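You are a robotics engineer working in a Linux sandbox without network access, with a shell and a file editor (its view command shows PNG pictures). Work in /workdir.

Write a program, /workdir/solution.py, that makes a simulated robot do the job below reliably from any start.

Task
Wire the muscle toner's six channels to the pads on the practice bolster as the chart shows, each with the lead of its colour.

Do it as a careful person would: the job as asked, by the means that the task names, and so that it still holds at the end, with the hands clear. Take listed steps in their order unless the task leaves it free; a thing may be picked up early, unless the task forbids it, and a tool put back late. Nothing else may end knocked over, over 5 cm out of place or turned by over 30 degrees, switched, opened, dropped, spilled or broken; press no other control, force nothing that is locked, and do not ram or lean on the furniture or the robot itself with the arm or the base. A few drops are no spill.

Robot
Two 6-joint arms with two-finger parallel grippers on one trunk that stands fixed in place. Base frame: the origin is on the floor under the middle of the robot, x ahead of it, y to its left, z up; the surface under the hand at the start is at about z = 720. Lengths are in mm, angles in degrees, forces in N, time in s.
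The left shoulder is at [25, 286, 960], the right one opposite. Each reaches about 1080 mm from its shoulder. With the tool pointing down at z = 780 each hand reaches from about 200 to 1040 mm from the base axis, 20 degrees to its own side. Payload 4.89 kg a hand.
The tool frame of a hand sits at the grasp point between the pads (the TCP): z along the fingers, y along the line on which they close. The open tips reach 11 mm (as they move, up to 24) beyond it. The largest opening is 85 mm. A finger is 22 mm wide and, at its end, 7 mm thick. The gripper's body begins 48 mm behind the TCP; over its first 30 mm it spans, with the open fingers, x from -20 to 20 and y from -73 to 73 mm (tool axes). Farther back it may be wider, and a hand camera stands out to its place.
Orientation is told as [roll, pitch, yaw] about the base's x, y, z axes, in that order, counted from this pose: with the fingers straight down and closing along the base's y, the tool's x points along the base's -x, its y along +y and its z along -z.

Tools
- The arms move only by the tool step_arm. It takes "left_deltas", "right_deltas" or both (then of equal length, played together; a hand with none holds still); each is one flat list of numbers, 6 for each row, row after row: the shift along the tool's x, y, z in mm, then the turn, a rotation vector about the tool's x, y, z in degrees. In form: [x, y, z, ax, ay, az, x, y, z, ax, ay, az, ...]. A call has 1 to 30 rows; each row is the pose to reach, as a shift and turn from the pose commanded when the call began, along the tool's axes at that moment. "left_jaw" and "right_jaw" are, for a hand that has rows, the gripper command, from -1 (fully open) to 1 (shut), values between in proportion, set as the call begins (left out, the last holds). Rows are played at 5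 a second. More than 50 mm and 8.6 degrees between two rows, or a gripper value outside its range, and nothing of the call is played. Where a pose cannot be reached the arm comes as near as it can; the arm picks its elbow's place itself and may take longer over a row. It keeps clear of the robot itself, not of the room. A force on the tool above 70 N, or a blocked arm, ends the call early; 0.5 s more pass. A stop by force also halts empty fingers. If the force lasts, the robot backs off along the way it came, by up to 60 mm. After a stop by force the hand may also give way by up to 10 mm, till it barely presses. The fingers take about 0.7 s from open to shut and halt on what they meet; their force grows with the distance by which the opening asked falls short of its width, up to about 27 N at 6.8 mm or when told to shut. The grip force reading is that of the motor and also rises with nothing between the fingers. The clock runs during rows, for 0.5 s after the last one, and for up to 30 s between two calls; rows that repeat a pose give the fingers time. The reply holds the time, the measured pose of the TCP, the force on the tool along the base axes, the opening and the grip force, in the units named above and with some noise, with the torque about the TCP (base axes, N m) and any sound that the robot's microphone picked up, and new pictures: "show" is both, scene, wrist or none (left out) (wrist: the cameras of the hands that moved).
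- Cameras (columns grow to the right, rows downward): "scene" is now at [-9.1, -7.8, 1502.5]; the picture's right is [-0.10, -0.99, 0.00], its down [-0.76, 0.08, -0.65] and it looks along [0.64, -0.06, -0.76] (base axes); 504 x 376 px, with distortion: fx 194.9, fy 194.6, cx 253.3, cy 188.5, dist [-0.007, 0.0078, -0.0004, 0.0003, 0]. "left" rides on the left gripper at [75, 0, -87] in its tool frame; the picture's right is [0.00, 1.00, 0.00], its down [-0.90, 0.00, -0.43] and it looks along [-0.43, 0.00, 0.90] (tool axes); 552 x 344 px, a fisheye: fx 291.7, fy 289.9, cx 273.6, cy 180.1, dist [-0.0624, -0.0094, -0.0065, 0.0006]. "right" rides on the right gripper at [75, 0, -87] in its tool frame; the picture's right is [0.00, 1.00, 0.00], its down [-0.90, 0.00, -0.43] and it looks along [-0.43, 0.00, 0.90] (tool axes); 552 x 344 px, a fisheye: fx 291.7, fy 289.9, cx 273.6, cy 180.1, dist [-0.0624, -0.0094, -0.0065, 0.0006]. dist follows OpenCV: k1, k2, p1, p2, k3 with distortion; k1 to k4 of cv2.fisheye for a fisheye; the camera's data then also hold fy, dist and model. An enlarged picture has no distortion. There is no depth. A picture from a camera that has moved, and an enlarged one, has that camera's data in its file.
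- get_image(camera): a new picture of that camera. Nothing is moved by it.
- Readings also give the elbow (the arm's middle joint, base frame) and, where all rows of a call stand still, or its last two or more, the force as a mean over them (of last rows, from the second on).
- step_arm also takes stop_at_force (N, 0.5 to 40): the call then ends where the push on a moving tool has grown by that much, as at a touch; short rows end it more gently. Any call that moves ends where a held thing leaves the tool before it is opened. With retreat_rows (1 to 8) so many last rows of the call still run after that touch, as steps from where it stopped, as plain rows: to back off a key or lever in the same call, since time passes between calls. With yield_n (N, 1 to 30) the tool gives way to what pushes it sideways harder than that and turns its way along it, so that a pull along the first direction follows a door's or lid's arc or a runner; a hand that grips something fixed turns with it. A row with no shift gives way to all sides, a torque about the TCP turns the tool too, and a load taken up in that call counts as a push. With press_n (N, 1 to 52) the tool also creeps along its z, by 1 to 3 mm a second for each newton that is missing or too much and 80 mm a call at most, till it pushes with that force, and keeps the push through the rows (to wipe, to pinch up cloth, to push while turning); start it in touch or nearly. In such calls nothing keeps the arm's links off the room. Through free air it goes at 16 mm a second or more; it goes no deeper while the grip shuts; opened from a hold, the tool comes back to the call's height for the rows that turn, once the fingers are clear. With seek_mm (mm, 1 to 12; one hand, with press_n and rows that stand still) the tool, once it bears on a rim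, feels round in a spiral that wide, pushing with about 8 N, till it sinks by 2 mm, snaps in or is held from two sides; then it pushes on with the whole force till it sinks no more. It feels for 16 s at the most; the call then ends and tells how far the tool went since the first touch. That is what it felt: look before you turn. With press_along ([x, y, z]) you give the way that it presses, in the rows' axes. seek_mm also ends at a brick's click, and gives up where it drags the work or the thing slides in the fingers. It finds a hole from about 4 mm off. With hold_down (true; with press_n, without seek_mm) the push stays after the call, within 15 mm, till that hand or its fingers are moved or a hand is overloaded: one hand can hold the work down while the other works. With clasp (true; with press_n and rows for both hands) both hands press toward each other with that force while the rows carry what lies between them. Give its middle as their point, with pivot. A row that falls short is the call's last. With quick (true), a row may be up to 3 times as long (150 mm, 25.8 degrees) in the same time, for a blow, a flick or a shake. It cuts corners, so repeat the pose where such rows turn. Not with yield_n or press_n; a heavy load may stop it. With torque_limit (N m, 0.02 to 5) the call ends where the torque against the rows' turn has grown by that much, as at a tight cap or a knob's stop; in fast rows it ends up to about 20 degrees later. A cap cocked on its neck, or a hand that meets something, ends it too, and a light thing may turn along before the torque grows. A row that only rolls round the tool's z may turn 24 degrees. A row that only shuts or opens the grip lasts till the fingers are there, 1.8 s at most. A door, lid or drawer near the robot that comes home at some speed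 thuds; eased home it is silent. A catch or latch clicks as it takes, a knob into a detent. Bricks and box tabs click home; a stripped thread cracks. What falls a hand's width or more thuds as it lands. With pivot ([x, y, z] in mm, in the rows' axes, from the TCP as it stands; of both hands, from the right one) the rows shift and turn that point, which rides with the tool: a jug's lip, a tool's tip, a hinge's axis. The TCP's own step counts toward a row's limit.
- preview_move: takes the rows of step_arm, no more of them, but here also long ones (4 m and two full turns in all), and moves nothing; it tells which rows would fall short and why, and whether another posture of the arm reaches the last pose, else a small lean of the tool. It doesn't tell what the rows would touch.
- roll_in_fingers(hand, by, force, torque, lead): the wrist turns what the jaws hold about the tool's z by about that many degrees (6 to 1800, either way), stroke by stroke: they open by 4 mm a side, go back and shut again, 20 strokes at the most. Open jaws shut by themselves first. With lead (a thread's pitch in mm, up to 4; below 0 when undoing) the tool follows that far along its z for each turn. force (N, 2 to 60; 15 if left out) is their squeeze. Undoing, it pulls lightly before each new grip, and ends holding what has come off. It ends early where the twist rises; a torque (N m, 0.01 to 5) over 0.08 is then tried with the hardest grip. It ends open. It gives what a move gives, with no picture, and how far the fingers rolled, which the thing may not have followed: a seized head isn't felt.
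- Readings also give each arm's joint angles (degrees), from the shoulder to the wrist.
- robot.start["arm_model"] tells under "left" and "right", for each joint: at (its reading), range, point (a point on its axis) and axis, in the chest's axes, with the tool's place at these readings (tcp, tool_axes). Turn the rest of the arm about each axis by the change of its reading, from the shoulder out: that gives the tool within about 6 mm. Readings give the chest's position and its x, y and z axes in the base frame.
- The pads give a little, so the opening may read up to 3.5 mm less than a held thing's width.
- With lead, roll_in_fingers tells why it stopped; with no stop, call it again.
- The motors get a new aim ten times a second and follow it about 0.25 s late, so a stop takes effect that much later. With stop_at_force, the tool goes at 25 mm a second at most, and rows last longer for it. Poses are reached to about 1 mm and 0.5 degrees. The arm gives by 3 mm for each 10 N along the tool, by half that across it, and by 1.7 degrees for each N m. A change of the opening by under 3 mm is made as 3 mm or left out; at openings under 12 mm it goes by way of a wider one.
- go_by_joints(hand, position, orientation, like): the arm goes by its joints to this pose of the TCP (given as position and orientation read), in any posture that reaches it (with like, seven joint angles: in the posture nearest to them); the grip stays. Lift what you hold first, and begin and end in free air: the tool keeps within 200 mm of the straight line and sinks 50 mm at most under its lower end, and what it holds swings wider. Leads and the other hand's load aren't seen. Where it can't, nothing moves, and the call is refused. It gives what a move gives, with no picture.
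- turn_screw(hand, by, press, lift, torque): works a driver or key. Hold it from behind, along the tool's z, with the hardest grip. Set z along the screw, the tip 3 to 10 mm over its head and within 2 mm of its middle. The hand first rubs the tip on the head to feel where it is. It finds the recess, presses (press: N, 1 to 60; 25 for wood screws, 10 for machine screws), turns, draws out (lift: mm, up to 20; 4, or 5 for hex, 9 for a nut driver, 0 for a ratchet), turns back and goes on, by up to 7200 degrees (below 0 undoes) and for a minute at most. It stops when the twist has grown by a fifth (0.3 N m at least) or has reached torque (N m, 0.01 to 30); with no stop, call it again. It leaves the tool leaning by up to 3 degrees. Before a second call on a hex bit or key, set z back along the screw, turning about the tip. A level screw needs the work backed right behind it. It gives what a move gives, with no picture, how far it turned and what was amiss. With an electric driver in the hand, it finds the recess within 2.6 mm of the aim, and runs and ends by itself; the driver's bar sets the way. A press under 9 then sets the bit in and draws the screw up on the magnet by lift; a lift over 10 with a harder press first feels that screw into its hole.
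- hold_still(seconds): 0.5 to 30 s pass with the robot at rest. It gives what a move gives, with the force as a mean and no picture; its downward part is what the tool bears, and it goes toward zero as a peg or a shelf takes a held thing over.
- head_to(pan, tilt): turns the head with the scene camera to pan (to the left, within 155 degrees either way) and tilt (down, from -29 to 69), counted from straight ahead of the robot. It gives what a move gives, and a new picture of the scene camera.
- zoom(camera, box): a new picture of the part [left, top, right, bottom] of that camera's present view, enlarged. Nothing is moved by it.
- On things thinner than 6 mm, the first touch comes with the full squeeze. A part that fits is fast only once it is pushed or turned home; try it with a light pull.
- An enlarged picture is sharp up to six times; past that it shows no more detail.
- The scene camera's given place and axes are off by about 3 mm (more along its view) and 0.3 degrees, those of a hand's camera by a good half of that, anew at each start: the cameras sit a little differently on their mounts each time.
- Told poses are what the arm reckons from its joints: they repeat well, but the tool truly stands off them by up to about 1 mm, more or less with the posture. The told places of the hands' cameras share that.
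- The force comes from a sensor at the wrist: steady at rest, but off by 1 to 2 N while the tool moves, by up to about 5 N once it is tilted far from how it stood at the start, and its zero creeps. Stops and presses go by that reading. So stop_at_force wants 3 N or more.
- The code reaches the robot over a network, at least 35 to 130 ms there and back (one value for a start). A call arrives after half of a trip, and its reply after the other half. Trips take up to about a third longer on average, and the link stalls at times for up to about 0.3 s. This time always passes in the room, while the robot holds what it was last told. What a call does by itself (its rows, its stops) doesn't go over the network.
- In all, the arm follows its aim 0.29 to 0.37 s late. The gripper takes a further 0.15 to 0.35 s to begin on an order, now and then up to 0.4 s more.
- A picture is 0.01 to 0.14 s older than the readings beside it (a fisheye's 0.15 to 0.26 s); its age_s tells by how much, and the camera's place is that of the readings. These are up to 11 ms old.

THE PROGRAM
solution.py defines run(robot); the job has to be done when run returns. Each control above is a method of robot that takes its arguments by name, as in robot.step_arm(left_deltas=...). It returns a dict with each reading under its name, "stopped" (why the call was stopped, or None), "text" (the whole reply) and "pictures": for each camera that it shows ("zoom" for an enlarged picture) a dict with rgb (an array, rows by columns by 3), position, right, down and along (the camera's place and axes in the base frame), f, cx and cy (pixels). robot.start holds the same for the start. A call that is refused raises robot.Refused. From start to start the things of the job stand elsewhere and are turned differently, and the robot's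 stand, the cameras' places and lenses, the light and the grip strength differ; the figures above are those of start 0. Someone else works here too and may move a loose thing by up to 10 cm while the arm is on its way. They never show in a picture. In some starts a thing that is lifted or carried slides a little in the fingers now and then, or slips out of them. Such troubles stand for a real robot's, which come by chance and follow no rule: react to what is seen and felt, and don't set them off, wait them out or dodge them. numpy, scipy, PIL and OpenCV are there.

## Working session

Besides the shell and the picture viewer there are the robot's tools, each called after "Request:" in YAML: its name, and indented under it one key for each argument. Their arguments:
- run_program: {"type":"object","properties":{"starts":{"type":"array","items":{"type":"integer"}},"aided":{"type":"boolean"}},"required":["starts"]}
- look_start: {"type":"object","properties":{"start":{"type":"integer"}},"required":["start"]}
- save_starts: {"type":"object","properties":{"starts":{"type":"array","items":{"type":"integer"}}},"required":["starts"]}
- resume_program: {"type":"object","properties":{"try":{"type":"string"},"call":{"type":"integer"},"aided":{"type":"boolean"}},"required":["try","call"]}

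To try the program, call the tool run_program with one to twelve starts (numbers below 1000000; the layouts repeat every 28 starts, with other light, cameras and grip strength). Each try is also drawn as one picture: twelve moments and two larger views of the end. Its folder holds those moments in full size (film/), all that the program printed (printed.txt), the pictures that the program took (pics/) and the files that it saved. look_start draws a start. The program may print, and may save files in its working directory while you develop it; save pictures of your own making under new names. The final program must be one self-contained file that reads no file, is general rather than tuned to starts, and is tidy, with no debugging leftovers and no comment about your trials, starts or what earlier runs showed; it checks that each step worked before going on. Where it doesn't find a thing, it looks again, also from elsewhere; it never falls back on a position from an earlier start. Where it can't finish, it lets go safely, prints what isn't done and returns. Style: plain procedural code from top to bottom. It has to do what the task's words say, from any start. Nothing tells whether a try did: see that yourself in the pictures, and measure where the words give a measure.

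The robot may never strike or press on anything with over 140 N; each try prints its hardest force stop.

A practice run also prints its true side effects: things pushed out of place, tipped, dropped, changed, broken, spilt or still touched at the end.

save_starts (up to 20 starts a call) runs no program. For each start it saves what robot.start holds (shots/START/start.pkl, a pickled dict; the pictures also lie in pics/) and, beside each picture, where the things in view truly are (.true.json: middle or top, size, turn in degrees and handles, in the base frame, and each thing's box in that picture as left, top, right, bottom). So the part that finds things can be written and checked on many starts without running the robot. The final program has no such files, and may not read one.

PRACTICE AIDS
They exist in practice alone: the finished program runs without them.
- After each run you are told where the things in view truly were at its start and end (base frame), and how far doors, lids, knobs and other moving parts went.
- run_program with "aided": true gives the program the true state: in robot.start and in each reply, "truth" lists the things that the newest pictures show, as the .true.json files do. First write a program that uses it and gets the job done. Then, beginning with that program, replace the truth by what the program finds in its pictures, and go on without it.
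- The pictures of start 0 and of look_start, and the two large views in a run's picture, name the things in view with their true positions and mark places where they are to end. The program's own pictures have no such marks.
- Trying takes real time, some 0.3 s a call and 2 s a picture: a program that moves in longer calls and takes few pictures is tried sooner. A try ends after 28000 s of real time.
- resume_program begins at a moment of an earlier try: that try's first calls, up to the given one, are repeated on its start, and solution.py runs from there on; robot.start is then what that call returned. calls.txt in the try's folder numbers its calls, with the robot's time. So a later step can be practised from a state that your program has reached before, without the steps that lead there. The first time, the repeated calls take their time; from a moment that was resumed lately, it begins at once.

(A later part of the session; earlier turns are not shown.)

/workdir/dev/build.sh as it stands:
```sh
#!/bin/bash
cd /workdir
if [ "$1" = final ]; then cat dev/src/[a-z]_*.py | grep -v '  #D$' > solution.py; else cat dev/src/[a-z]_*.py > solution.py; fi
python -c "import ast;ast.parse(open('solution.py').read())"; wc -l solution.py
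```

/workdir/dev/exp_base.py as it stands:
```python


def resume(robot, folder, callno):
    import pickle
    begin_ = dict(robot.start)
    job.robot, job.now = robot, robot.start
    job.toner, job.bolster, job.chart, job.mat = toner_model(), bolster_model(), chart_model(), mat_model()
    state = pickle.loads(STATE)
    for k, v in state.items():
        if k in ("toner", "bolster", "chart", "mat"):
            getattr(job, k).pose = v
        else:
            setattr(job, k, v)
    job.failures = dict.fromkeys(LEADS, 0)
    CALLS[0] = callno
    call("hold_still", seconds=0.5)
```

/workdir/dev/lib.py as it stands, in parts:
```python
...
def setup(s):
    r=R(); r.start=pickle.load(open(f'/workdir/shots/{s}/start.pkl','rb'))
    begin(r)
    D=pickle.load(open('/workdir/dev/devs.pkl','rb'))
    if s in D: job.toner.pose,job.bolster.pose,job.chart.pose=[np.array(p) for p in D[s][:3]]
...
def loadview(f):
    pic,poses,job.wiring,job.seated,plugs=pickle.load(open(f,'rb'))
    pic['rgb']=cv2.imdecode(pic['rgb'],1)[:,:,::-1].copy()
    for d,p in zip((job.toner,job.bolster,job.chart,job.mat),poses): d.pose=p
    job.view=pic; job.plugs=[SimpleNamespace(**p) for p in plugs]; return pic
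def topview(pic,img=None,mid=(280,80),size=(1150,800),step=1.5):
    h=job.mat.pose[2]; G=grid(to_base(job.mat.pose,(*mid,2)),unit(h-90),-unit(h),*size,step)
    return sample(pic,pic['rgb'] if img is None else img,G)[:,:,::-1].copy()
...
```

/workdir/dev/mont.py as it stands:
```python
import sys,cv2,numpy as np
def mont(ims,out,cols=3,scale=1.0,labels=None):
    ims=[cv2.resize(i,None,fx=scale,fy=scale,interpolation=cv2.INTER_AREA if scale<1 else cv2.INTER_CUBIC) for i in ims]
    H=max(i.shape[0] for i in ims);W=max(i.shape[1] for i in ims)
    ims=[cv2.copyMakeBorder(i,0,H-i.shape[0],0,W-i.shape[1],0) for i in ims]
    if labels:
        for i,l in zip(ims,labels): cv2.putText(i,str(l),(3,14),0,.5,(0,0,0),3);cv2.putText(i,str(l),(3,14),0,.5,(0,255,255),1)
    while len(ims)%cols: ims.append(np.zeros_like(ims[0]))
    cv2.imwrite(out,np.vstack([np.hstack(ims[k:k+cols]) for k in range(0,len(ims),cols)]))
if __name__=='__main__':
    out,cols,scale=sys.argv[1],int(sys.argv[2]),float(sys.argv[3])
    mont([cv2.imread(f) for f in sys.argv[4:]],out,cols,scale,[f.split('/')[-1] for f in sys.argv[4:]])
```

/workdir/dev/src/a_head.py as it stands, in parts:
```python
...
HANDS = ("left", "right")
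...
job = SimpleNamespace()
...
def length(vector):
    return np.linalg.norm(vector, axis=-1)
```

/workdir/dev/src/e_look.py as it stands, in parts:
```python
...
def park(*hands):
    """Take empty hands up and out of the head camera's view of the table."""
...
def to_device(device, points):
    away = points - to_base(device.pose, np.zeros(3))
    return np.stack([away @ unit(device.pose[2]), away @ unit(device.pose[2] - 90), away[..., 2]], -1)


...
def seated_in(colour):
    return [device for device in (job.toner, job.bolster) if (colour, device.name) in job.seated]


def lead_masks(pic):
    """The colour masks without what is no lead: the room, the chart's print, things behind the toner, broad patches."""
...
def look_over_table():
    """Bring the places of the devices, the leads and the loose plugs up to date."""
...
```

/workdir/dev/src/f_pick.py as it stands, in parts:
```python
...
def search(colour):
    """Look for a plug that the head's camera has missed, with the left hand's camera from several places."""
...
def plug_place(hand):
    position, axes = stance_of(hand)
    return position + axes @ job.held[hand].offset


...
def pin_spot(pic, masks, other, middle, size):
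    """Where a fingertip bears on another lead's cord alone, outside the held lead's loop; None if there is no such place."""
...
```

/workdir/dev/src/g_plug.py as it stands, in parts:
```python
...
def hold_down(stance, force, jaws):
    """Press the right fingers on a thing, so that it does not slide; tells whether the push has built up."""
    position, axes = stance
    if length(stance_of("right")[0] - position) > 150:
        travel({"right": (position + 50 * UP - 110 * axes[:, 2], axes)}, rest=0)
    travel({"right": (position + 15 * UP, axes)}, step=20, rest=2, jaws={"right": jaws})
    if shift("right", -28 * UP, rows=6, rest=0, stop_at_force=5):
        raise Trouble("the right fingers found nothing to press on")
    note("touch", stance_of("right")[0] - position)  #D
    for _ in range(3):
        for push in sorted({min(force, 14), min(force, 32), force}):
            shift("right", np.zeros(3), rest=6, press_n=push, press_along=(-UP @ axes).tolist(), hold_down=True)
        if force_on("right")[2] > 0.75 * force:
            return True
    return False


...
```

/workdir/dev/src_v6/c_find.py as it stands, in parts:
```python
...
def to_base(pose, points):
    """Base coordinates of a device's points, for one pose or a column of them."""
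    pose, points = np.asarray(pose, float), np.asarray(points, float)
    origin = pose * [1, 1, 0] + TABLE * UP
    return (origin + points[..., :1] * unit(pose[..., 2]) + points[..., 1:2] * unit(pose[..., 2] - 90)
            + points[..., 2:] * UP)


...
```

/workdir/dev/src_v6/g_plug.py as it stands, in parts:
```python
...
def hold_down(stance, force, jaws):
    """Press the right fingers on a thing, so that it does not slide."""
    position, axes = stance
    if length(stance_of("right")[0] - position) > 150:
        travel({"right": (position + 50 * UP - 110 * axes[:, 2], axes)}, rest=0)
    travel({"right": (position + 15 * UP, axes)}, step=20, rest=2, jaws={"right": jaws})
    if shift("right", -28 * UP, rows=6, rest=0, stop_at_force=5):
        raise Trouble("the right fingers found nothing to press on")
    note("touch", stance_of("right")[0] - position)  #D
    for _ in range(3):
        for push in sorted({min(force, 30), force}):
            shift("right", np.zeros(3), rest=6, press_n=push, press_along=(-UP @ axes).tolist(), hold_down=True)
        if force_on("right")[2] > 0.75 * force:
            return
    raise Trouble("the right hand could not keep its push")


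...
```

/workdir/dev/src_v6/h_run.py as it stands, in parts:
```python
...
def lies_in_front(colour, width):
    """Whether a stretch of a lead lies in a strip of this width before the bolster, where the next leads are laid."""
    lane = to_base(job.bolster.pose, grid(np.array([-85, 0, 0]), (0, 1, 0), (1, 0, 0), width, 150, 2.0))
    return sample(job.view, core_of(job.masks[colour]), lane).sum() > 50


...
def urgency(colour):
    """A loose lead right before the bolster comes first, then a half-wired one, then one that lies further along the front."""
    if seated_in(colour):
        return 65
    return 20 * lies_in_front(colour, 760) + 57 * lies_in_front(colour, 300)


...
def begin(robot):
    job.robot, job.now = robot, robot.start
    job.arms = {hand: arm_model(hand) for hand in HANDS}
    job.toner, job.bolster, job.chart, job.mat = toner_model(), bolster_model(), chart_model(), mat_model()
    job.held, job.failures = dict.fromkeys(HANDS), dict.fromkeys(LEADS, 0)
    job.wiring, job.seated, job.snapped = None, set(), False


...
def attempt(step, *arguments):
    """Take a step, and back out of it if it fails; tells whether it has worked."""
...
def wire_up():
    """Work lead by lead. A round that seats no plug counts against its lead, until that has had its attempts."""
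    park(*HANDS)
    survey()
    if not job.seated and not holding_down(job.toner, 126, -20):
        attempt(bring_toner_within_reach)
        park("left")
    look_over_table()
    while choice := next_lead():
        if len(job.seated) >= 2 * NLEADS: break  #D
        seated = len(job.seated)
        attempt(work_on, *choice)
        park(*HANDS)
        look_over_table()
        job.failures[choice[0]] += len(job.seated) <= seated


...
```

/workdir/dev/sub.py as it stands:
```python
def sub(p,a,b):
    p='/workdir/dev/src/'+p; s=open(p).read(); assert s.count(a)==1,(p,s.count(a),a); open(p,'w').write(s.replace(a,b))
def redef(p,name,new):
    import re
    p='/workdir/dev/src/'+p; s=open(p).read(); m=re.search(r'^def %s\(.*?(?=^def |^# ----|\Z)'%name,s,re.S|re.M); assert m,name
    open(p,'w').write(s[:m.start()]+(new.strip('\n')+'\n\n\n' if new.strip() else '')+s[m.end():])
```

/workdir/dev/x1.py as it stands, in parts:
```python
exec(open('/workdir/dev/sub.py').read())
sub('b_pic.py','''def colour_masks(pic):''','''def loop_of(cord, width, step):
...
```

Request:
resume_program:
  try: "049_start32"
  call: 192

```text
start 32: the program ran to its end; ended at 629 s after 109 calls; force stops 2, the hardest at 70 N; side effects: toner blue lead b is still touched; picture: runs/050_start32/film.png
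truly, at the start (base frame, mm): red toner lead middle [680.0, -199.0, 722.0]; red toner plug middle [532.0, -63.0, 726.0], turned 50.0 degrees; red toner plug middle [564.0, -118.0, 726.0], turned 50.0 degrees; blue toner lead middle [535.0, -319.0, 712.0]; blue toner plug middle [478.0, -129.0, 726.0], turned 17.0 degrees; blue toner plug middle [476.0, -192.0, 726.0], turned 17.0 degrees; yellow toner lead middle [854.0, -278.0, 725.0]; yellow toner plug middle [720.0, -131.0, 726.0], turned 48.0 degrees; yellow toner plug middle [745.0, -184.0, 726.0], turned 43.0 degrees; green toner lead middle [679.0, -388.0, 722.0]; green toner plug middle [545.0, -238.0, 726.0], turned 44.0 degrees; green toner plug middle [572.0, -295.0, 726.0], turned 44.0 degrees; purple toner lead middle [832.0, -272.0, 722.0]; purple toner plug middle [676.0, -147.0, 726.0], turned 49.0 degrees; purple toner plug middle [711.0, -196.0, 726.0], turned 52.0 degrees; orange toner lead middle [728.0, -165.0, 724.0]
truly, at the end (base frame, mm): red toner lead middle [836.0, 335.0, 734.0]; red toner plug middle [1046.0, 424.0, 756.0], turned -135.0 degrees; red toner plug middle [761.0, 138.0, 776.0], turned -136.0 degrees; blue toner lead middle [790.0, 398.0, 724.0]; blue toner plug middle [1015.0, 393.0, 756.0], turned -136.0 degrees; blue toner plug middle [795.0, 230.0, 776.0], turned 44.0 degrees; yellow toner lead middle [854.0, -278.0, 725.0]; yellow toner plug middle [720.0, -131.0, 726.0], turned 48.0 degrees; yellow toner plug middle [746.0, -184.0, 727.0], turned 43.0 degrees; green toner lead middle [679.0, -388.0, 722.0]; green toner plug middle [545.0, -238.0, 726.0], turned 44.0 degrees; green toner plug middle [573.0, -295.0, 726.0], turned 44.0 degrees; purple toner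 lead middle [832.0, -272.0, 722.0]; purple toner plug middle [676.0, -147.0, 726.0], turned 49.0 degrees; purple toner plug middle [710.0, -197.0, 726.0], turned 53.0 degrees; orange toner lead middle [728.0, -165.0, 723.0]
```

```bash
cd /workdir && grep -v 'shift left\|move right\|25.0\]' runs/050_start32/log.txt | sed 's/stopped in row.*passed its limit/LIMIT/; s/stopped in row.*changed by.*/touch/' | cut -c1-120
```

```text
449#195   shift right [-0.0, -0.0, -28.0] at [753.7, 54.7, 809.6] F [0.8, 2.1, 0.6] w 10.1 touch
449#195 MODE old
451#196   shift right [0.0, 0.0, 0.0] at [753.4, 53.3, 808.8] F [-0.9, -2.6, 13.4] w 10.1 
454#197   shift right [0.0, 0.0, 0.0] at [753.5, 52.5, 807.7] F [-2.3, -1.7, 31.3] w 10.1 
456#198   shift right [0.0, 0.0, 0.0] at [753.4, 51.8, 806.9] F [-3.6, -3.4, 50.8] w 10.1 
458#199 R [-3.8, -3.6, 50.8] [753.5, 51.8, 806.9]
459#200 R [-3.8, -3.8, 50.9] [753.5, 51.8, 806.9]
464#203   shift right [-0.0, -0.0, -28.0] at [754.0, 55.6, 809.6] F [1.0, 2.3, 0.4] w 10.1 touch
464#203 MODE pos
465#204   shift right [-0.0, -0.0, -4.0] at [753.8, 54.6, 808.9] F [-0.1, -0.3, 7.6] w 10.1 
467#205   shift right [-0.0, -0.0, -4.0] at [753.8, 54.3, 808.4] F [-0.6, -2.0, 15.4] w 10.1 
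469#206   shift right [-0.0, -0.0, -4.0] at [753.8, 53.0, 807.9] F [-1.7, -3.7, 22.7] w 10.1 
471#207   shift right [-0.0, -0.0, -4.0] at [753.9, 52.6, 807.6] F [-3.1, -4.0, 29.0] w 10.1 
473#208   shift right [-0.0, -0.0, -3.5] at [753.6, 52.6, 807.5] F [-3.5, -3.8, 36.7] w 10.1 
474#209 R [-3.8, -4.0, 37.0] [753.7, 52.6, 807.5]
476#210 R [-3.8, -3.9, 36.6] [753.7, 52.6, 807.5]
480#213   shift right [-0.0, -0.0, -28.0] at [753.7, 55.8, 809.9] F [0.6, 2.0, 0.7] w 10.1 touch
480#213 MODE old
482#214   shift right [0.0, 0.0, 0.0] at [754.2, 54.8, 808.4] F [-0.7, 0.2, 13.3] w 10.1 
485#215   shift right [0.0, 0.0, 0.0] at [754.2, 53.6, 807.5] F [-2.3, -1.0, 32.7] w 10.1 
487#216   shift right [0.0, 0.0, 0.0] at [754.3, 53.1, 807.0] F [-3.4, -2.7, 49.2] w 10.1 
488#217 R [-3.5, -3.0, 49.2] [754.3, 53.1, 807.0]
489#218 R [-3.5, -2.8, 49.0] [754.3, 53.1, 807.0]
494#221   shift right [-0.0, -0.0, -28.0] at [754.0, 55.9, 809.6] F [0.8, 2.4, 1.0] w 10.1 touch
494#221 MODE pos
496#222   shift right [-0.0, -0.0, -4.0] at [753.6, 55.6, 808.8] F [-0.5, -0.5, 8.9] w 10.1 
498#223   shift right [-0.0, -0.0, -4.0] at [753.5, 55.3, 808.4] F [-0.4, -0.5, 14.6] w 10.1 
500#224   shift right [-0.0, -0.0, -4.0] at [753.7, 54.9, 808.0] F [-0.9, -0.3, 22.8] w 10.1 
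502#225   shift right [-0.0, -0.0, -4.0] at [753.8, 54.6, 807.7] F [-1.7, -0.2, 28.4] w 10.1 
504#226   shift right [-0.0, -0.0, -3.6] at [754.7, 52.3, 808.5] F [-0.5, -0.8, 5.0] w 10.1 LIMIT at 70 N (the readings 
506#227 R [-1.1, 0.0, 6.0] [754.8, 52.2, 808.6]
507#228 R [-0.4, 0.0, 5.8] [754.8, 52.1, 808.6]
511#231   shift right [-0.0, -0.0, -28.0] at [753.8, 56.0, 809.5] F [0.7, 2.2, 0.9] w 10.1 touch
511#231 MODE old
514#232   shift right [0.0, 0.0, 0.0] at [754.0, 54.4, 808.6] F [-1.0, 0.2, 13.5] w 10.1 
516#233   shift right [0.0, 0.0, 0.0] at [754.3, 52.5, 807.6] F [-3.2, -5.3, 32.9] w 10.1 
518#234   shift right [0.0, 0.0, 0.0] at [754.3, 52.0, 806.8] F [-4.1, -5.6, 51.1] w 10.1 
520#235 R [-4.0, -5.6, 51.3] [754.3, 52.0, 806.7]
521#236 R [-4.0, -5.5, 50.8] [754.3, 52.0, 806.7]
526#239   shift right [-0.0, -0.0, -28.0] at [754.0, 56.4, 809.2] F [0.2, 1.4, 1.5] w 10.1 touch
526#239 MODE pos
528#240   shift right [-0.0, -0.0, -4.0] at [753.7, 55.9, 808.8] F [-0.5, -0.2, 8.7] w 10.1 
530#241   shift right [-0.0, -0.0, -4.0] at [753.7, 55.6, 808.4] F [-0.9, -0.4, 14.7] w 10.1 
532#242   shift right [-0.0, -0.0, -4.0] at [753.7, 55.1, 808.0] F [-1.2, 0.0, 23.2] w 10.1 
534#243   shift right [-0.0, -0.0, -4.0] at [753.7, 54.8, 807.7] F [-2.1, -1.8, 31.0] w 10.1 
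536#244   shift right [-0.0, -0.0, -3.2] at [754.0, 53.1, 807.2] F [-2.5, -3.9, 37.1] w 10.1 
537#245 R [-2.2, -3.7, 36.9] [754.0, 53.2, 807.2]
538#246 R [-2.6, -3.9, 36.9] [754.0, 53.2, 807.2]
543#249   shift right [-0.0, -0.0, -28.0] at [753.8, 54.9, 809.3] F [1.0, 2.1, 1.6] w 10.1 touch
543#249 MODE old
545#250   shift right [0.0, 0.0, 0.0] at [753.9, 54.0, 808.6] F [-0.3, 0.0, 14.2] w 10.1 
547#251   shift right [0.0, 0.0, 0.0] at [754.3, 52.3, 807.6] F [-2.5, -2.0, 32.9] w 10.1 
549#252   shift right [0.0, 0.0, 0.0] at [754.3, 51.8, 807.0] F [-3.4, -3.2, 49.0] w 10.1 
550#253 R [-3.3, -3.2, 49.0] [754.3, 51.8, 807.0]
551#254 R [-3.3, -3.1, 49.0] [754.3, 51.8, 807.0]
556#257   shift right [-0.0, -0.0, -28.0] at [754.2, 55.4, 809.1] F [0.6, 2.0, 1.6] w 10.1 touch
556#257 MODE pos
558#258   shift right [-0.0, -0.0, -4.0] at [754.2, 54.4, 808.9] F [-2.5, -0.7, 9.5] w 10.1 
560#259   shift right [-0.0, -0.0, -4.0] at [754.2, 54.0, 808.4] F [-0.4, 0.1, 15.6] w 10.1 
562#260   shift right [-0.0, -0.0, -4.0] at [754.2, 53.1, 808.0] F [-2.2, -3.7, 23.5] w 10.1 
564#261   shift right [-0.0, -0.0, -4.0] at [754.3, 52.7, 807.7] F [-3.3, -4.3, 28.9] w 10.1 
566#262   shift right [-0.0, -0.0, -3.5] at [754.1, 52.3, 807.5] F [-3.4, -3.7, 37.0] w 10.1 
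567#263 R [-3.1, -3.7, 37.1] [754.1, 52.3, 807.5]
568#264 R [-3.2, -3.6, 37.2] [754.1, 52.3, 807.5]
573#267   shift right [-0.0, -0.0, -28.0] at [753.9, 55.0, 809.4] F [0.2, 1.1, 2.2] w 10.1 touch
573#267 MODE old
575#268   shift right [0.0, 0.0, 0.0] at [753.5, 54.4, 808.1] F [-0.3, -0.2, 15.0] w 10.1 
576#269   shift right [0.0, 0.0, 0.0] at [754.3, 52.6, 809.0] F [0.2, 0.2, 3.5] w 10.1 LIMIT at 70 N (the readings are f
578#270   shift right [0.0, 0.0, 0.0] at [754.2, 50.9, 806.4] F [-2.5, -3.2, 50.1] w 10.1 
580#271 R [-2.7, -3.2, 50.2] [754.2, 50.9, 806.4]
581#272 R [-2.4, -3.3, 50.3] [754.2, 50.9, 806.4]
585#275   shift right [-0.0, -0.0, -28.0] at [754.8, 55.6, 809.4] F [0.6, 2.1, 0.6] w 10.1 touch
585#275 MODE pos
587#276   shift right [-0.0, -0.0, -4.0] at [754.4, 54.9, 808.7] F [0.0, -0.1, 8.9] w 10.1 
589#277   shift right [-0.0, -0.0, -4.0] at [754.2, 54.7, 808.3] F [-0.7, -0.1, 15.3] w 10.1 
591#278   shift right [-0.0, -0.0, -4.0] at [754.2, 54.3, 807.9] F [-1.0, 0.1, 22.7] w 10.1 
593#279   shift right [-0.0, -0.0, -4.0] at [754.2, 54.0, 807.6] F [-1.2, 0.5, 29.0] w 10.1 
595#280   shift right [-0.0, -0.0, -3.5] at [754.4, 52.5, 807.4] F [-2.7, -2.7, 36.2] w 10.1 
596#281 R [-2.6, -2.8, 36.4] [754.5, 52.5, 807.4]
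597#282 R [-2.6, -2.9, 36.4] [754.5, 52.5, 807.4]
602#285   shift right [-0.0, -0.0, -28.0] at [754.5, 54.6, 809.5] F [1.0, 1.9, 0.9] w 10.1 touch
602#285 MODE old
604#286   shift right [0.0, 0.0, 0.0] at [754.0, 54.6, 808.3] F [-0.6, 0.1, 13.6] w 10.1 
606#287   shift right [0.0, 0.0, 0.0] at [754.3, 52.4, 807.5] F [-1.9, -3.2, 33.0] w 10.1 
608#288   shift right [0.0, 0.0, 0.0] at [754.3, 52.0, 806.8] F [-2.6, -3.1, 49.5] w 10.1 
610#289 R [-2.8, -3.2, 49.5] [754.3, 52.0, 806.8]
611#290 R [-2.8, -3.2, 49.4] [754.3, 52.0, 806.8]
615#293   shift right [-0.0, -0.0, -28.0] at [753.9, 56.6, 809.7] F [0.6, 2.1, 1.3] w 10.1 touch
615#293 MODE pos
617#294   shift right [-0.0, -0.0, -4.0] at [753.7, 56.4, 808.8] F [0.6, 1.7, 7.0] w 10.1 
619#295   shift right [-0.0, -0.0, -4.0] at [753.8, 55.7, 808.5] F [-0.4, -0.3, 15.2] w 10.1 
621#296   shift right [-0.0, -0.0, -4.0] at [753.7, 55.2, 808.1] F [-0.8, -0.5, 23.0] w 10.1 
623#297   shift right [-0.0, -0.0, -4.0] at [753.7, 55.1, 807.6] F [-1.2, 0.2, 29.0] w 10.1 
625#298   shift right [-0.0, -0.0, -3.5] at [754.6, 53.0, 807.1] F [-3.5, -4.4, 36.6] w 10.1 
626#299 R [-2.7, -4.2, 36.6] [754.5, 52.8, 807.1]
628#300 R [-2.7, -4.7, 36.9] [754.5, 52.8, 807.1]
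```

```bash
cd /workdir && python - <<'E'
exec(open('/workdir/dev/sub.py').read())
sub('g_plug.py','sorted({min(force, 14), min(force, 32), force})','sorted({min(force, 30), force})')
E
cat > dev/t_pin.py <<'E'
exec(open('/workdir/dev/lib.py').read())
import time
setup(1); ims=[]; lab=[]
for r in sorted(glob.glob('/workdir/runs/04[89]_start*')):
    run=r.split('/')[-1]; L=open(r+'/log.txt').read().splitlines()
    fs={int(f.split('_')[-1][:-4]):f for f in glob.glob(r+'/view_*.pkl')}
    for i,l in enumerate(L):
        m=re.search(r'#(\d+) PIN (\w+) .*?(\[.*\])',l)
        if not m or m.group(2)=='at': continue
        c=int(m.group(1)); other=m.group(2)
        p=loadview(fs[max(k for k in fs if k<c)]); job.masks=lead_masks(p)
        old=to_base(job.bolster.pose,eval(m.group(3)))
        col=[x for x in L[:i] if 'PICK' in x][-1].split()[3]
        pl=np.array(eval(re.search(r'move left (\[.*?\])',L[i-1]).group(1)))
        job.now=dict(job.now,left_position=pl); job.held['left']=SimpleNamespace(colour=col,offset=np.array([0,0,19.]))
        t=time.time(); aim=pin_spot(p,job.masks,other,plug_place('left'),1100); t=time.time()-t
        d=length(aim.place-old) if aim else 999
        print(run,c,col,other,round(d),round(t,2))
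        if d>15:
            im=topview(p,None,(450,450),(360,560),1.3)
            def px(q): q=to_device(job.mat,q); return (int((q[1]-450+180)/1.3),int((450+280-q[0])/1.3))
            cv2.circle(im,px(old),9,(0,0,0),1); cv2.circle(im,px(pl),14,(255,255,255),1)
            if aim: cv2.circle(im,px(aim.place),9,(255,0,255),2)
            ims.append(im); lab.append(f'{run[-2:]} {c} {col} {other}')
mont(ims,'/workdir/v/a.png',6,1,lab)
E
python dev/t_pin.py
```

```text
048_start28 25 blue red 3 0.31
048_start28 133 green red 4 0.28
048_start28 170 red green 7 0.31
048_start28 368 yellow purple 13 0.29
048_start35 142 red orange 0 0.28
048_start35 261 blue orange 0 0.29
048_start35 464 yellow purple 999 0.3
048_start35 501 purple yellow 205 0.47
048_start35 525 yellow purple 2 0.32
048_start38 22 green blue 2 0.31
048_start38 122 blue orange 1 0.31
048_start38 215 red orange 3 0.3
048_start44 37 red yellow 1 0.3
048_start44 140 green blue 14 0.3
048_start44 448 yellow purple 7 0.32
048_start45 120 red orange 0 0.32
048_start45 426 yellow purple 3 0.31
048_start47 22 green orange 275 0.31
048_start47 49 green blue 1 0.3
048_start47 152 blue red 1 0.31
048_start47 261 orange red 1 0.31
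048_start47 388 red purple 1 0.31
049_start29 22 blue green 5 0.3
049_start29 236 red purple 1 0.31
049_start29 342 yellow purple 7 0.29
049_start29 451 purple orange 3 0.3
049_start31 22 green blue 0 0.3
049_start31 82 blue green 1 0.29
049_start31 216 green purple 0 0.29
049_start31 277 orange red 999 0.3
049_start31 436 green purple 2 0.28
049_start31 573 red purple 1 0.29
049_start31 694 purple yellow 1 0.35
049_start32 22 red orange 1 0.23
049_start32 327 orange yellow 2 0.25
049_start32 434 yellow purple 999 0.23
049_start32 471 purple yellow 3 0.23
049_start33 226 blue orange 3 0.22
049_start34 22 green blue 2 0.24
049_start34 235 red orange 1 0.23
049_start36 22 green blue 1 0.23
049_start36 131 blue purple 0 0.23
049_start36 239 red purple 0 0.23
049_start36 450 purple orange 1 0.2
049_start37 130 blue red 1 0.23
049_start37 235 red orange 1 0.22
049_start37 442 orange purple 1 0.22
```

View /workdir/v/a.png

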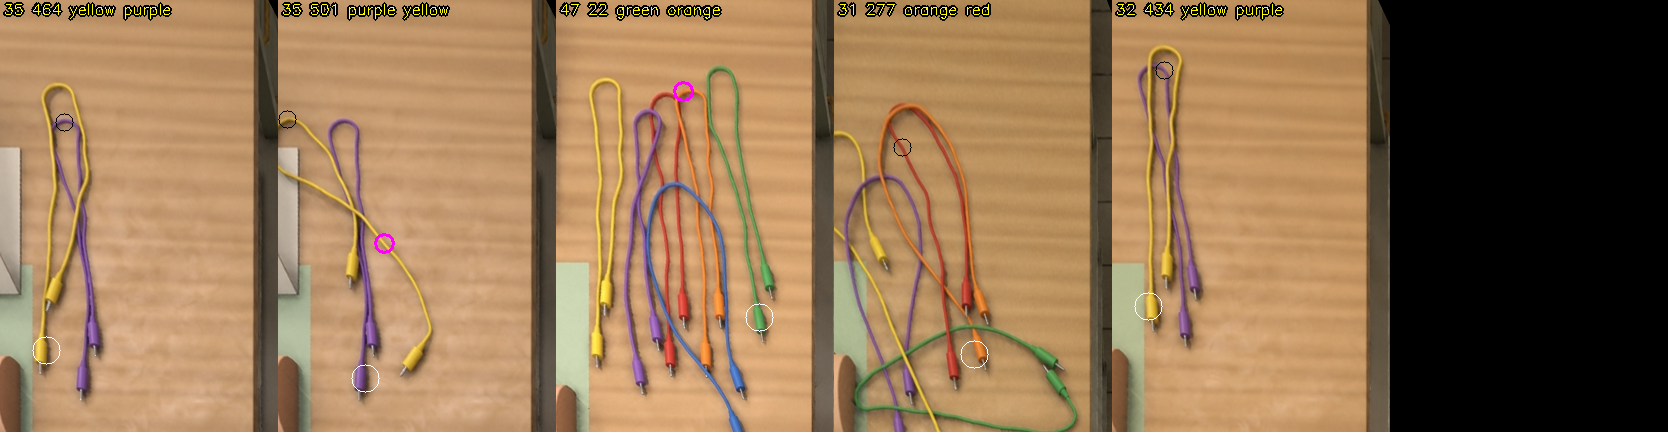

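```bash
cd /workdir && cat > dev/hv.py <<'E'
exec(open('/workdir/dev/lib.py').read())
setup(1); ims=[]; lab=[]
cols=int(sys.argv[1]); step=float(sys.argv[2])
for a in sys.argv[3:]:
    r,*sel=a.split(':')
    fs=sorted(glob.glob(f'/workdir/runs/{r}/view_*.pkl'),key=lambda f:int(f.split('_')[-1][:-4]))
    if sel: fs=[fs[int(i)] for i in sel[0].split(',')]
    for f in fs:
        p=loadview(f); im=topview(p,None,(330,330),(620,800),step)
        ims.append(im); lab.append(r+' '+f.split('_')[-1][:-4])
mont(ims,'/workdir/v/a.png',cols,1,lab)
E
python dev/hv.py 5 1.7 049_start31:0,1,2,3,4,5,6,7,8,9,10,11,12,14,15
```

```text
(no output)
```

View /workdir/v/a.png

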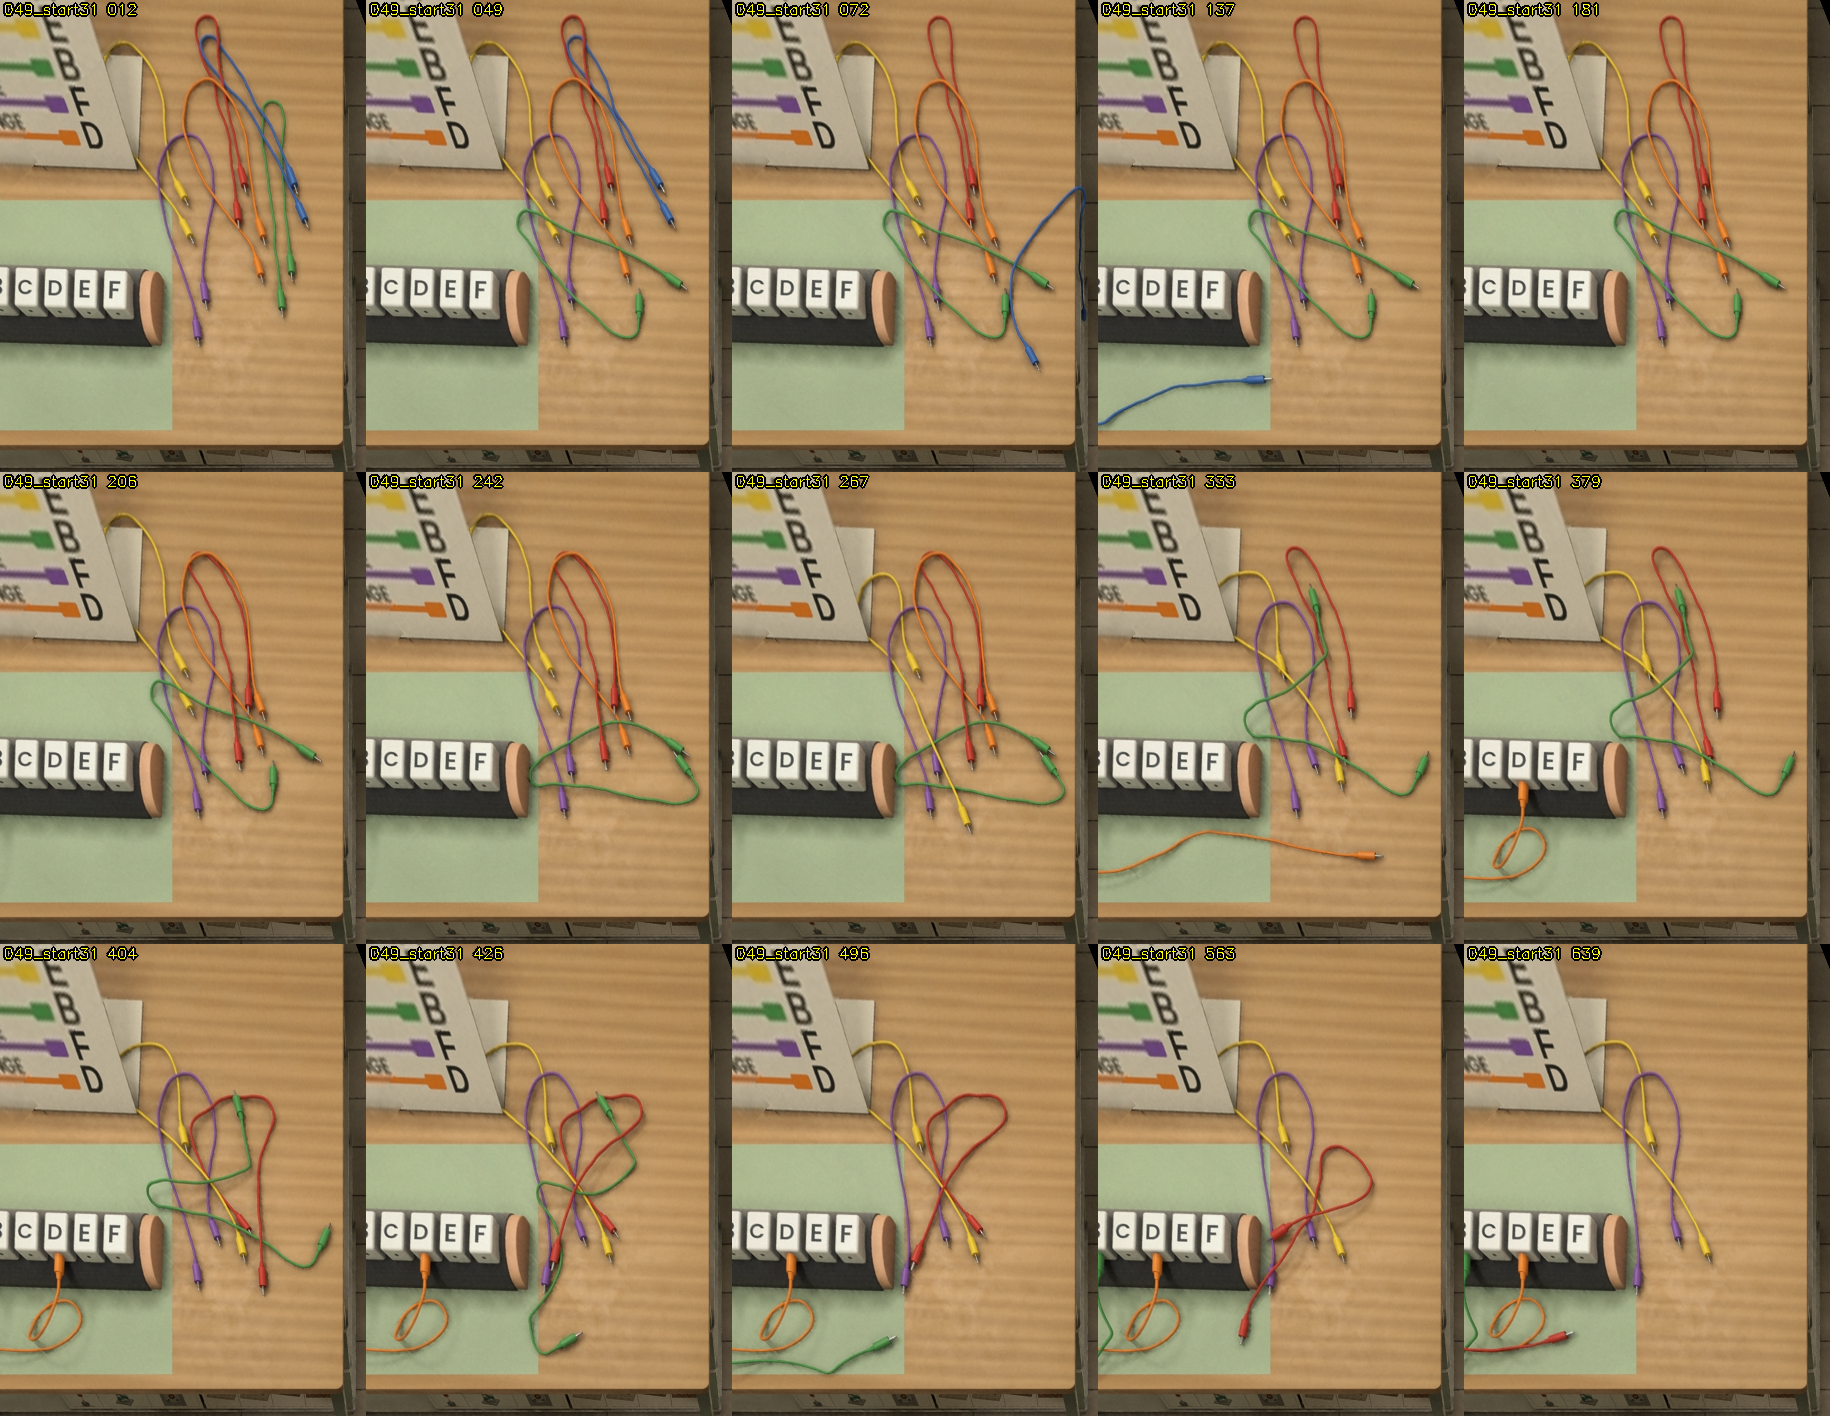

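```bash
cd /workdir && python - <<'E'
exec(open('/workdir/dev/sub.py').read())
sub('h_run.py','''    """A loose lead right before the bolster comes first, then a half-wired one, then one that lies further along the front."""
    if seated_in(colour):
        return 65
    return 20 * lies_in_front(colour, 760) + 57 * lies_in_front(colour, 300)''','''    """A loose lead right before the bolster comes first, then a half-wired one, then one along the front or just moved."""
    if seated_in(colour):
        return 65
    return 20 * (colour == job.moved or lies_in_front(colour, 760)) + 57 * lies_in_front(colour, 300)''')
sub('h_run.py','''    job.wiring, job.seated, job.snapped = None, set(), False''','''    job.wiring, job.seated, job.moved, job.snapped = None, set(), None, False''')
sub('h_run.py','''        seated = len(job.seated)
        attempt(work_on, *choice)
        park(*HANDS)
        look_over_table()
        job.failures[choice[0]] += len(job.seated) <= seated''','''        (colour, plug), seated = choice, len(job.seated)
        job.moved = colour if attempt(work_on, colour, plug) else None
        park(*HANDS)
        look_over_table()
        job.failures[colour] += len(job.seated) <= seated''')
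E
sed -i 's/    job.failures = dict.fromkeys(LEADS, 0)/    job.failures = dict.fromkeys(LEADS, 0); job.moved = None/' dev/exp_base.py; dev/build.sh
```

```text
1496 solution.py
```

Request:
run_program:
  starts: [59,43,30,39,40,41,42]

```text
start 59: the program ran to its end; ended at 1778 s after 811 calls; force stops 0; side effects: none; picture: runs/051_start59/film.png
truly, at the start (base frame, mm): red toner lead middle [802.0, -453.0, 723.0]; red toner plug middle [642.0, -334.0, 726.0], turned 52.0 degrees; red toner plug middle [678.0, -383.0, 726.0], turned 58.0 degrees; blue toner lead middle [755.0, -476.0, 724.0]; blue toner plug middle [565.0, -411.0, 726.0], turned 69.0 degrees; blue toner plug middle [618.0, -441.0, 727.0], turned 65.0 degrees; yellow toner lead middle [866.0, -331.0, 724.0]; yellow toner plug middle [683.0, -255.0, 726.0], turned 72.0 degrees; yellow toner plug middle [734.0, -293.0, 726.0], turned 72.0 degrees; green toner lead middle [634.0, -417.0, 722.0]; green toner plug middle [486.0, -282.0, 726.0], turned 51.0 degrees; green toner plug middle [517.0, -336.0, 726.0], turned 51.0 degrees; purple toner lead middle [702.0, -275.0, 723.0]; purple toner plug middle [551.0, -147.0, 726.0], turned 53.0 degrees; purple toner plug middle [586.0, -200.0, 726.0], turned 53.0 degrees; orange toner lead middle [727.0, -384.0, 724.0]
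truly, at the end (base frame, mm): red toner lead middle [794.0, 233.0, 734.0]; red toner plug middle [716.0, 34.0, 776.0], turned -137.0 degrees; blue toner lead middle [763.0, 279.0, 732.0]; blue toner plug middle [782.0, 98.0, 776.0], turned 43.0 degrees; yellow toner lead middle [738.0, 190.0, 755.0]; yellow toner plug middle [648.0, -28.0, 776.0], turned -137.0 degrees; green toner lead middle [760.0, 181.0, 735.0]; green toner plug middle [749.0, 66.0, 776.0], turned -136.0 degrees; purple toner lead middle [702.0, 140.0, 757.0]; purple toner plug middle [887.0, 199.0, 756.0], turned -138.0 degrees; purple toner plug middle [615.0, -60.0, 776.0], turned -136.0 degrees; orange toner lead middle [663.0, 181.0, 730.0]; orange toner plug middle [856.0, 170.0, 756.0], turned -138.0 degrees; orange toner plug middle [682.0, 4.0, 776.0], turned 43.0 degrees
Setback: a hand was held up on its way.
Setback: a hand was held up on its way.
Setback: the blue plug is not seen in the fingers.
All six channels are wired as the chart shows.

start 43: the program ran to its end; ended at 1481 s after 650 calls; force stops 1, the hardest at 70 N; side effects: none; picture: runs/051_start43/film.png
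truly, at the start (base frame, mm): red toner lead middle [806.0, -371.0, 725.0]; red toner plug middle [640.0, -260.0, 726.0], turned 62.0 degrees; red toner plug middle [680.0, -303.0, 726.0], turned 60.0 degrees; blue toner lead middle [614.0, -339.0, 723.0]; blue toner plug middle [501.0, -170.0, 726.0], turned 38.0 degrees; blue toner plug middle [524.0, -234.0, 727.0], turned 33.0 degrees; yellow toner lead middle [797.0, -272.0, 722.0]; yellow toner plug middle [653.0, -131.0, 726.0], turned 49.0 degrees; yellow toner plug middle [684.0, -187.0, 726.0], turned 48.0 degrees; green toner lead middle [649.0, -334.0, 724.0]; green toner plug middle [465.0, -253.0, 726.0], turned 73.0 degrees; green toner plug middle [513.0, -296.0, 727.0], turned 70.0 degrees; purple toner lead middle [752.0, -303.0, 724.0]; purple toner plug middle [611.0, -154.0, 726.0], turned 45.0 degrees; purple toner plug middle [644.0, -217.0, 726.0], turned 44.0 degrees; orange toner lead middle [664.0, -314.0, 726.0]
truly, at the end (base frame, mm): red toner lead middle [783.0, 300.0, 740.0]; red toner plug middle [1019.0, 367.0, 756.0], turned -134.0 degrees; red toner plug middle [706.0, 114.0, 776.0], turned -136.0 degrees; blue toner lead middle [798.0, 284.0, 732.0]; blue toner plug middle [990.0, 335.0, 756.0], turned -134.0 degrees; blue toner plug middle [773.0, 177.0, 776.0], turned -135.0 degrees; yellow toner lead middle [708.0, 263.0, 740.0]; yellow toner plug middle [960.0, 304.0, 756.0], turned -134.0 degrees; yellow toner plug middle [641.0, 49.0, 776.0], turned -135.0 degrees; green toner lead middle [731.0, 248.0, 745.0]; green toner plug middle [930.0, 273.0, 756.0], turned -134.0 degrees; green toner plug middle [740.0, 145.0, 776.0], turned -136.0 degrees; purple toner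 lead middle [655.0, 189.0, 758.0]; purple toner plug middle [899.0, 243.0, 756.0], turned -134.0 degrees; purple toner plug middle [608.0, 17.0, 776.0], turned -136.0 degrees; orange toner lead middle [686.0, 173.0, 751.0]
All six channels are wired as the chart shows.

start 30: the program ran to its end; ended at 1472 s after 650 calls; force stops 0; side effects: none; picture: runs/051_start30/film.png
truly, at the start (base frame, mm): red toner lead middle [737.0, -153.0, 723.0]; red toner plug middle [596.0, -12.0, 726.0], turned 45.0 degrees; red toner plug middle [624.0, -66.0, 726.0], turned 46.0 degrees; blue toner lead middle [713.0, -257.0, 725.0]; blue toner plug middle [568.0, -135.0, 726.0], turned -137.0 degrees; blue toner plug middle [586.0, -176.0, 726.0], turned -124.0 degrees; yellow toner lead middle [825.0, -161.0, 722.0]; yellow toner plug middle [676.0, -26.0, 726.0], turned 51.0 degrees; yellow toner plug middle [708.0, -80.0, 726.0], turned 50.0 degrees; green toner lead middle [617.0, -258.0, 722.0]; green toner plug middle [485.0, -105.0, 726.0], turned 51.0 degrees; green toner plug middle [518.0, -160.0, 726.0], turned 51.0 degrees; purple toner lead middle [791.0, -196.0, 723.0]; purple toner plug middle [653.0, -54.0, 726.0], turned 53.0 degrees; purple toner plug middle [676.0, -106.0, 726.0], turned 46.0 degrees; orange toner lead middle [724.0, -253.0, 723.0]
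truly, at the end (base frame, mm): red toner lead middle [822.0, 408.0, 743.0]; red toner plug middle [756.0, 197.0, 776.0], turned -136.0 degrees; blue toner lead middle [778.0, 449.0, 730.0]; blue toner plug middle [822.0, 262.0, 776.0], turned 44.0 degrees; yellow toner lead middle [732.0, 348.0, 739.0]; yellow toner plug middle [690.0, 134.0, 776.0], turned -136.0 degrees; green toner lead middle [792.0, 352.0, 736.0]; green toner plug middle [789.0, 229.0, 776.0], turned -136.0 degrees; purple toner lead middle [692.0, 327.0, 741.0]; purple toner plug middle [656.0, 102.0, 776.0], turned -136.0 degrees; orange toner lead middle [673.0, 353.0, 722.0]; orange toner plug middle [723.0, 166.0, 776.0], turned -136.0 degrees; orange toner plug middle [859.0, 343.0, 756.0], turned -135.0 degrees
All six channels are wired as the chart shows.

start 39: the program ran to its end; ended at 1452 s after 659 calls; force stops 1, the hardest at 70 N; side effects: none; picture: runs/051_start39/film.png
truly, at the start (base frame, mm): red toner lead middle [815.0, -329.0, 724.0]; red toner plug middle [657.0, -204.0, 726.0], turned 51.0 degrees; red toner plug middle [696.0, -253.0, 726.0], turned 48.0 degrees; blue toner lead middle [665.0, -290.0, 724.0]; blue toner plug middle [515.0, -164.0, 726.0], turned 57.0 degrees; blue toner plug middle [542.0, -210.0, 726.0], turned 54.0 degrees; yellow toner lead middle [860.0, -268.0, 722.0]; yellow toner plug middle [712.0, -130.0, 726.0], turned 50.0 degrees; yellow toner plug middle [744.0, -185.0, 726.0], turned 49.0 degrees; green toner lead middle [665.0, -323.0, 722.0]; green toner plug middle [491.0, -224.0, 726.0], turned 56.0 degrees; green toner plug middle [534.0, -268.0, 726.0], turned 63.0 degrees; purple toner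 lead middle [764.0, -229.0, 723.0]; purple toner plug middle [622.0, -84.0, 726.0], turned 47.0 degrees; purple toner plug middle [655.0, -144.0, 726.0], turned 47.0 degrees; orange toner lead middle [708.0, -219.0, 723.0]
truly, at the end (base frame, mm): red toner lead middle [812.0, 357.0, 739.0]; red toner plug middle [718.0, 166.0, 776.0], turned -130.0 degrees; blue toner lead middle [818.0, 350.0, 733.0]; blue toner plug middle [778.0, 236.0, 776.0], turned -130.0 degrees; yellow toner lead middle [740.0, 311.0, 745.0]; yellow toner plug middle [659.0, 95.0, 776.0], turned -130.0 degrees; green toner lead middle [781.0, 316.0, 745.0]; green toner plug middle [958.0, 333.0, 756.0], turned -137.0 degrees; green toner plug middle [748.0, 201.0, 776.0], turned -130.0 degrees; purple toner lead middle [679.0, 260.0, 743.0]; purple toner plug middle [926.0, 304.0, 756.0], turned -137.0 degrees; purple toner plug middle [629.0, 61.0, 776.0], turned 49.0 degrees; orange toner lead middle [690.0, 301.0, 709.0]; orange toner plug middle [895.0, 275.0, 756.0], turned -137.0 degrees; orange toner plug middle [688.0, 131.0, 776.0], turned -130.0 degrees
All six channels are wired as the chart shows.

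start 40: the program ran to its end; ended at 1398 s after 647 calls; force stops 1, the hardest at 70 N; side effects: none; picture: runs/051_start40/film.png
truly, at the start (base frame, mm): red toner lead middle [779.0, -329.0, 722.0]; red toner plug middle [640.0, -184.0, 726.0], turned 46.0 degrees; red toner plug middle [668.0, -240.0, 726.0], turned 51.0 degrees; blue toner lead middle [673.0, -284.0, 723.0]; blue toner plug middle [528.0, -148.0, 726.0], turned 48.0 degrees; blue toner plug middle [557.0, -200.0, 726.0], turned 46.0 degrees; yellow toner lead middle [902.0, -233.0, 722.0]; yellow toner plug middle [721.0, -143.0, 726.0], turned 66.0 degrees; yellow toner plug middle [768.0, -187.0, 726.0], turned 66.0 degrees; green toner lead middle [607.0, -230.0, 726.0]; green toner plug middle [509.0, -70.0, 726.0], turned 65.0 degrees; green toner plug middle [556.0, -116.0, 726.0], turned 66.0 degrees; purple toner lead middle [791.0, -243.0, 722.0]; purple toner plug middle [644.0, -104.0, 726.0], turned 49.0 degrees; purple toner plug middle [676.0, -159.0, 726.0], turned 49.0 degrees; orange toner lead middle [734.0, -316.0, 726.0]
truly, at the end (base frame, mm): red toner lead middle [821.0, 349.0, 734.0]; red toner plug middle [748.0, 134.0, 776.0], turned -135.0 degrees; blue toner lead middle [832.0, 357.0, 740.0]; blue toner plug middle [813.0, 199.0, 776.0], turned -134.0 degrees; yellow toner lead middle [747.0, 299.0, 741.0]; yellow toner plug middle [683.0, 69.0, 776.0], turned -135.0 degrees; green toner lead middle [822.0, 311.0, 733.0]; green toner plug middle [780.0, 167.0, 776.0], turned -135.0 degrees; purple toner lead middle [689.0, 256.0, 737.0]; purple toner plug middle [650.0, 36.0, 776.0], turned -135.0 degrees; orange toner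 lead middle [708.0, 238.0, 734.0]; orange toner plug middle [878.0, 282.0, 756.0], turned -137.0 degrees; orange toner plug middle [715.0, 101.0, 776.0], turned -135.0 degrees
All six channels are wired as the chart shows.

start 41: the program ran to its end; ended at 1327 s after 610 calls; force stops 0; side effects: none; picture: runs/051_start41/film.png
truly, at the start (base frame, mm): red toner lead middle [725.0, -346.0, 722.0]; red toner plug middle [586.0, -200.0, 726.0], turned 46.0 degrees; red toner plug middle [615.0, -257.0, 726.0], turned 46.0 degrees; blue toner lead middle [645.0, -384.0, 723.0]; blue toner plug middle [519.0, -232.0, 726.0], turned 41.0 degrees; blue toner plug middle [538.0, -284.0, 726.0], turned 43.0 degrees; yellow toner lead middle [828.0, -309.0, 722.0]; yellow toner plug middle [676.0, -177.0, 726.0], turned 52.0 degrees; yellow toner plug middle [710.0, -231.0, 726.0], turned 52.0 degrees; green toner lead middle [565.0, -355.0, 722.0]; green toner plug middle [460.0, -184.0, 726.0], turned 34.0 degrees; green toner plug middle [476.0, -245.0, 726.0], turned 34.0 degrees; purple toner lead middle [747.0, -304.0, 722.0]; purple toner plug middle [612.0, -155.0, 726.0], turned 45.0 degrees; purple toner plug middle [639.0, -212.0, 726.0], turned 45.0 degrees; orange toner lead middle [679.0, -374.0, 723.0]
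truly, at the end (base frame, mm): red toner lead middle [776.0, 307.0, 741.0]; red toner plug middle [683.0, 133.0, 776.0], turned -137.0 degrees; blue toner lead middle [783.0, 325.0, 742.0]; blue toner plug middle [752.0, 194.0, 776.0], turned -135.0 degrees; yellow toner lead middle [694.0, 281.0, 735.0]; yellow toner plug middle [615.0, 72.0, 776.0], turned -135.0 degrees; green toner lead middle [732.0, 252.0, 735.0]; green toner plug middle [717.0, 164.0, 776.0], turned -138.0 degrees; purple toner lead middle [642.0, 248.0, 737.0]; purple toner plug middle [889.0, 255.0, 756.0], turned -136.0 degrees; purple toner plug middle [580.0, 42.0, 776.0], turned -139.0 degrees; orange toner lead middle [682.0, 165.0, 765.0]; orange toner plug middle [858.0, 226.0, 756.0], turned -136.0 degrees; orange toner plug middle [648.0, 103.0, 776.0], turned -138.0 degrees
All six channels are wired as the chart shows.

start 42: the program ran to its end; ended at 1394 s after 653 calls; force stops 0; side effects: none; picture: runs/051_start42/film.png
truly, at the start (base frame, mm): red toner lead middle [726.0, -269.0, 722.0]; red toner plug middle [598.0, -114.0, 726.0], turned 42.0 degrees; red toner plug middle [622.0, -172.0, 726.0], turned 42.0 degrees; blue toner lead middle [703.0, -356.0, 722.0]; blue toner plug middle [561.0, -215.0, 726.0], turned 48.0 degrees; blue toner plug middle [590.0, -268.0, 726.0], turned 49.0 degrees; yellow toner lead middle [815.0, -200.0, 722.0]; yellow toner plug middle [659.0, -73.0, 726.0], turned 54.0 degrees; yellow toner plug middle [695.0, -126.0, 726.0], turned 54.0 degrees; green toner lead middle [573.0, -248.0, 724.0]; green toner plug middle [494.0, -80.0, 726.0], turned 64.0 degrees; green toner plug middle [538.0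, -126.0, 726.0], turned 63.0 degrees; purple toner lead middle [767.0, -241.0, 722.0]; purple toner plug middle [631.0, -92.0, 726.0], turned 45.0 degrees; purple toner plug middle [659.0, -150.0, 726.0], turned 45.0 degrees; orange toner lead middle [735.0, -316.0, 725.0]
truly, at the end (base frame, mm): red toner lead middle [833.0, 345.0, 745.0]; red toner plug middle [747.0, 142.0, 776.0], turned -134.0 degrees; blue toner lead middle [853.0, 352.0, 739.0]; blue toner plug middle [811.0, 208.0, 776.0], turned -134.0 degrees; yellow toner lead middle [755.0, 308.0, 745.0]; yellow toner plug middle [682.0, 77.0, 776.0], turned -135.0 degrees; green toner lead middle [840.0, 324.0, 736.0]; green toner plug middle [957.0, 342.0, 756.0], turned -140.0 degrees; green toner plug middle [779.0, 175.0, 776.0], turned -135.0 degrees; purple toner lead middle [692.0, 255.0, 740.0]; purple toner plug middle [923.0, 315.0, 756.0], turned -140.0 degrees; purple toner plug middle [648.0, 45.0, 776.0], turned -135.0 degrees; orange toner lead middle [683.0, 288.0, 724.0]; orange toner plug middle [892.0, 285.0, 756.0], turned 41.0 degrees; orange toner plug middle [714.0, 109.0, 776.0], turned 45.0 degrees
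All six channels are wired as the chart shows.
```

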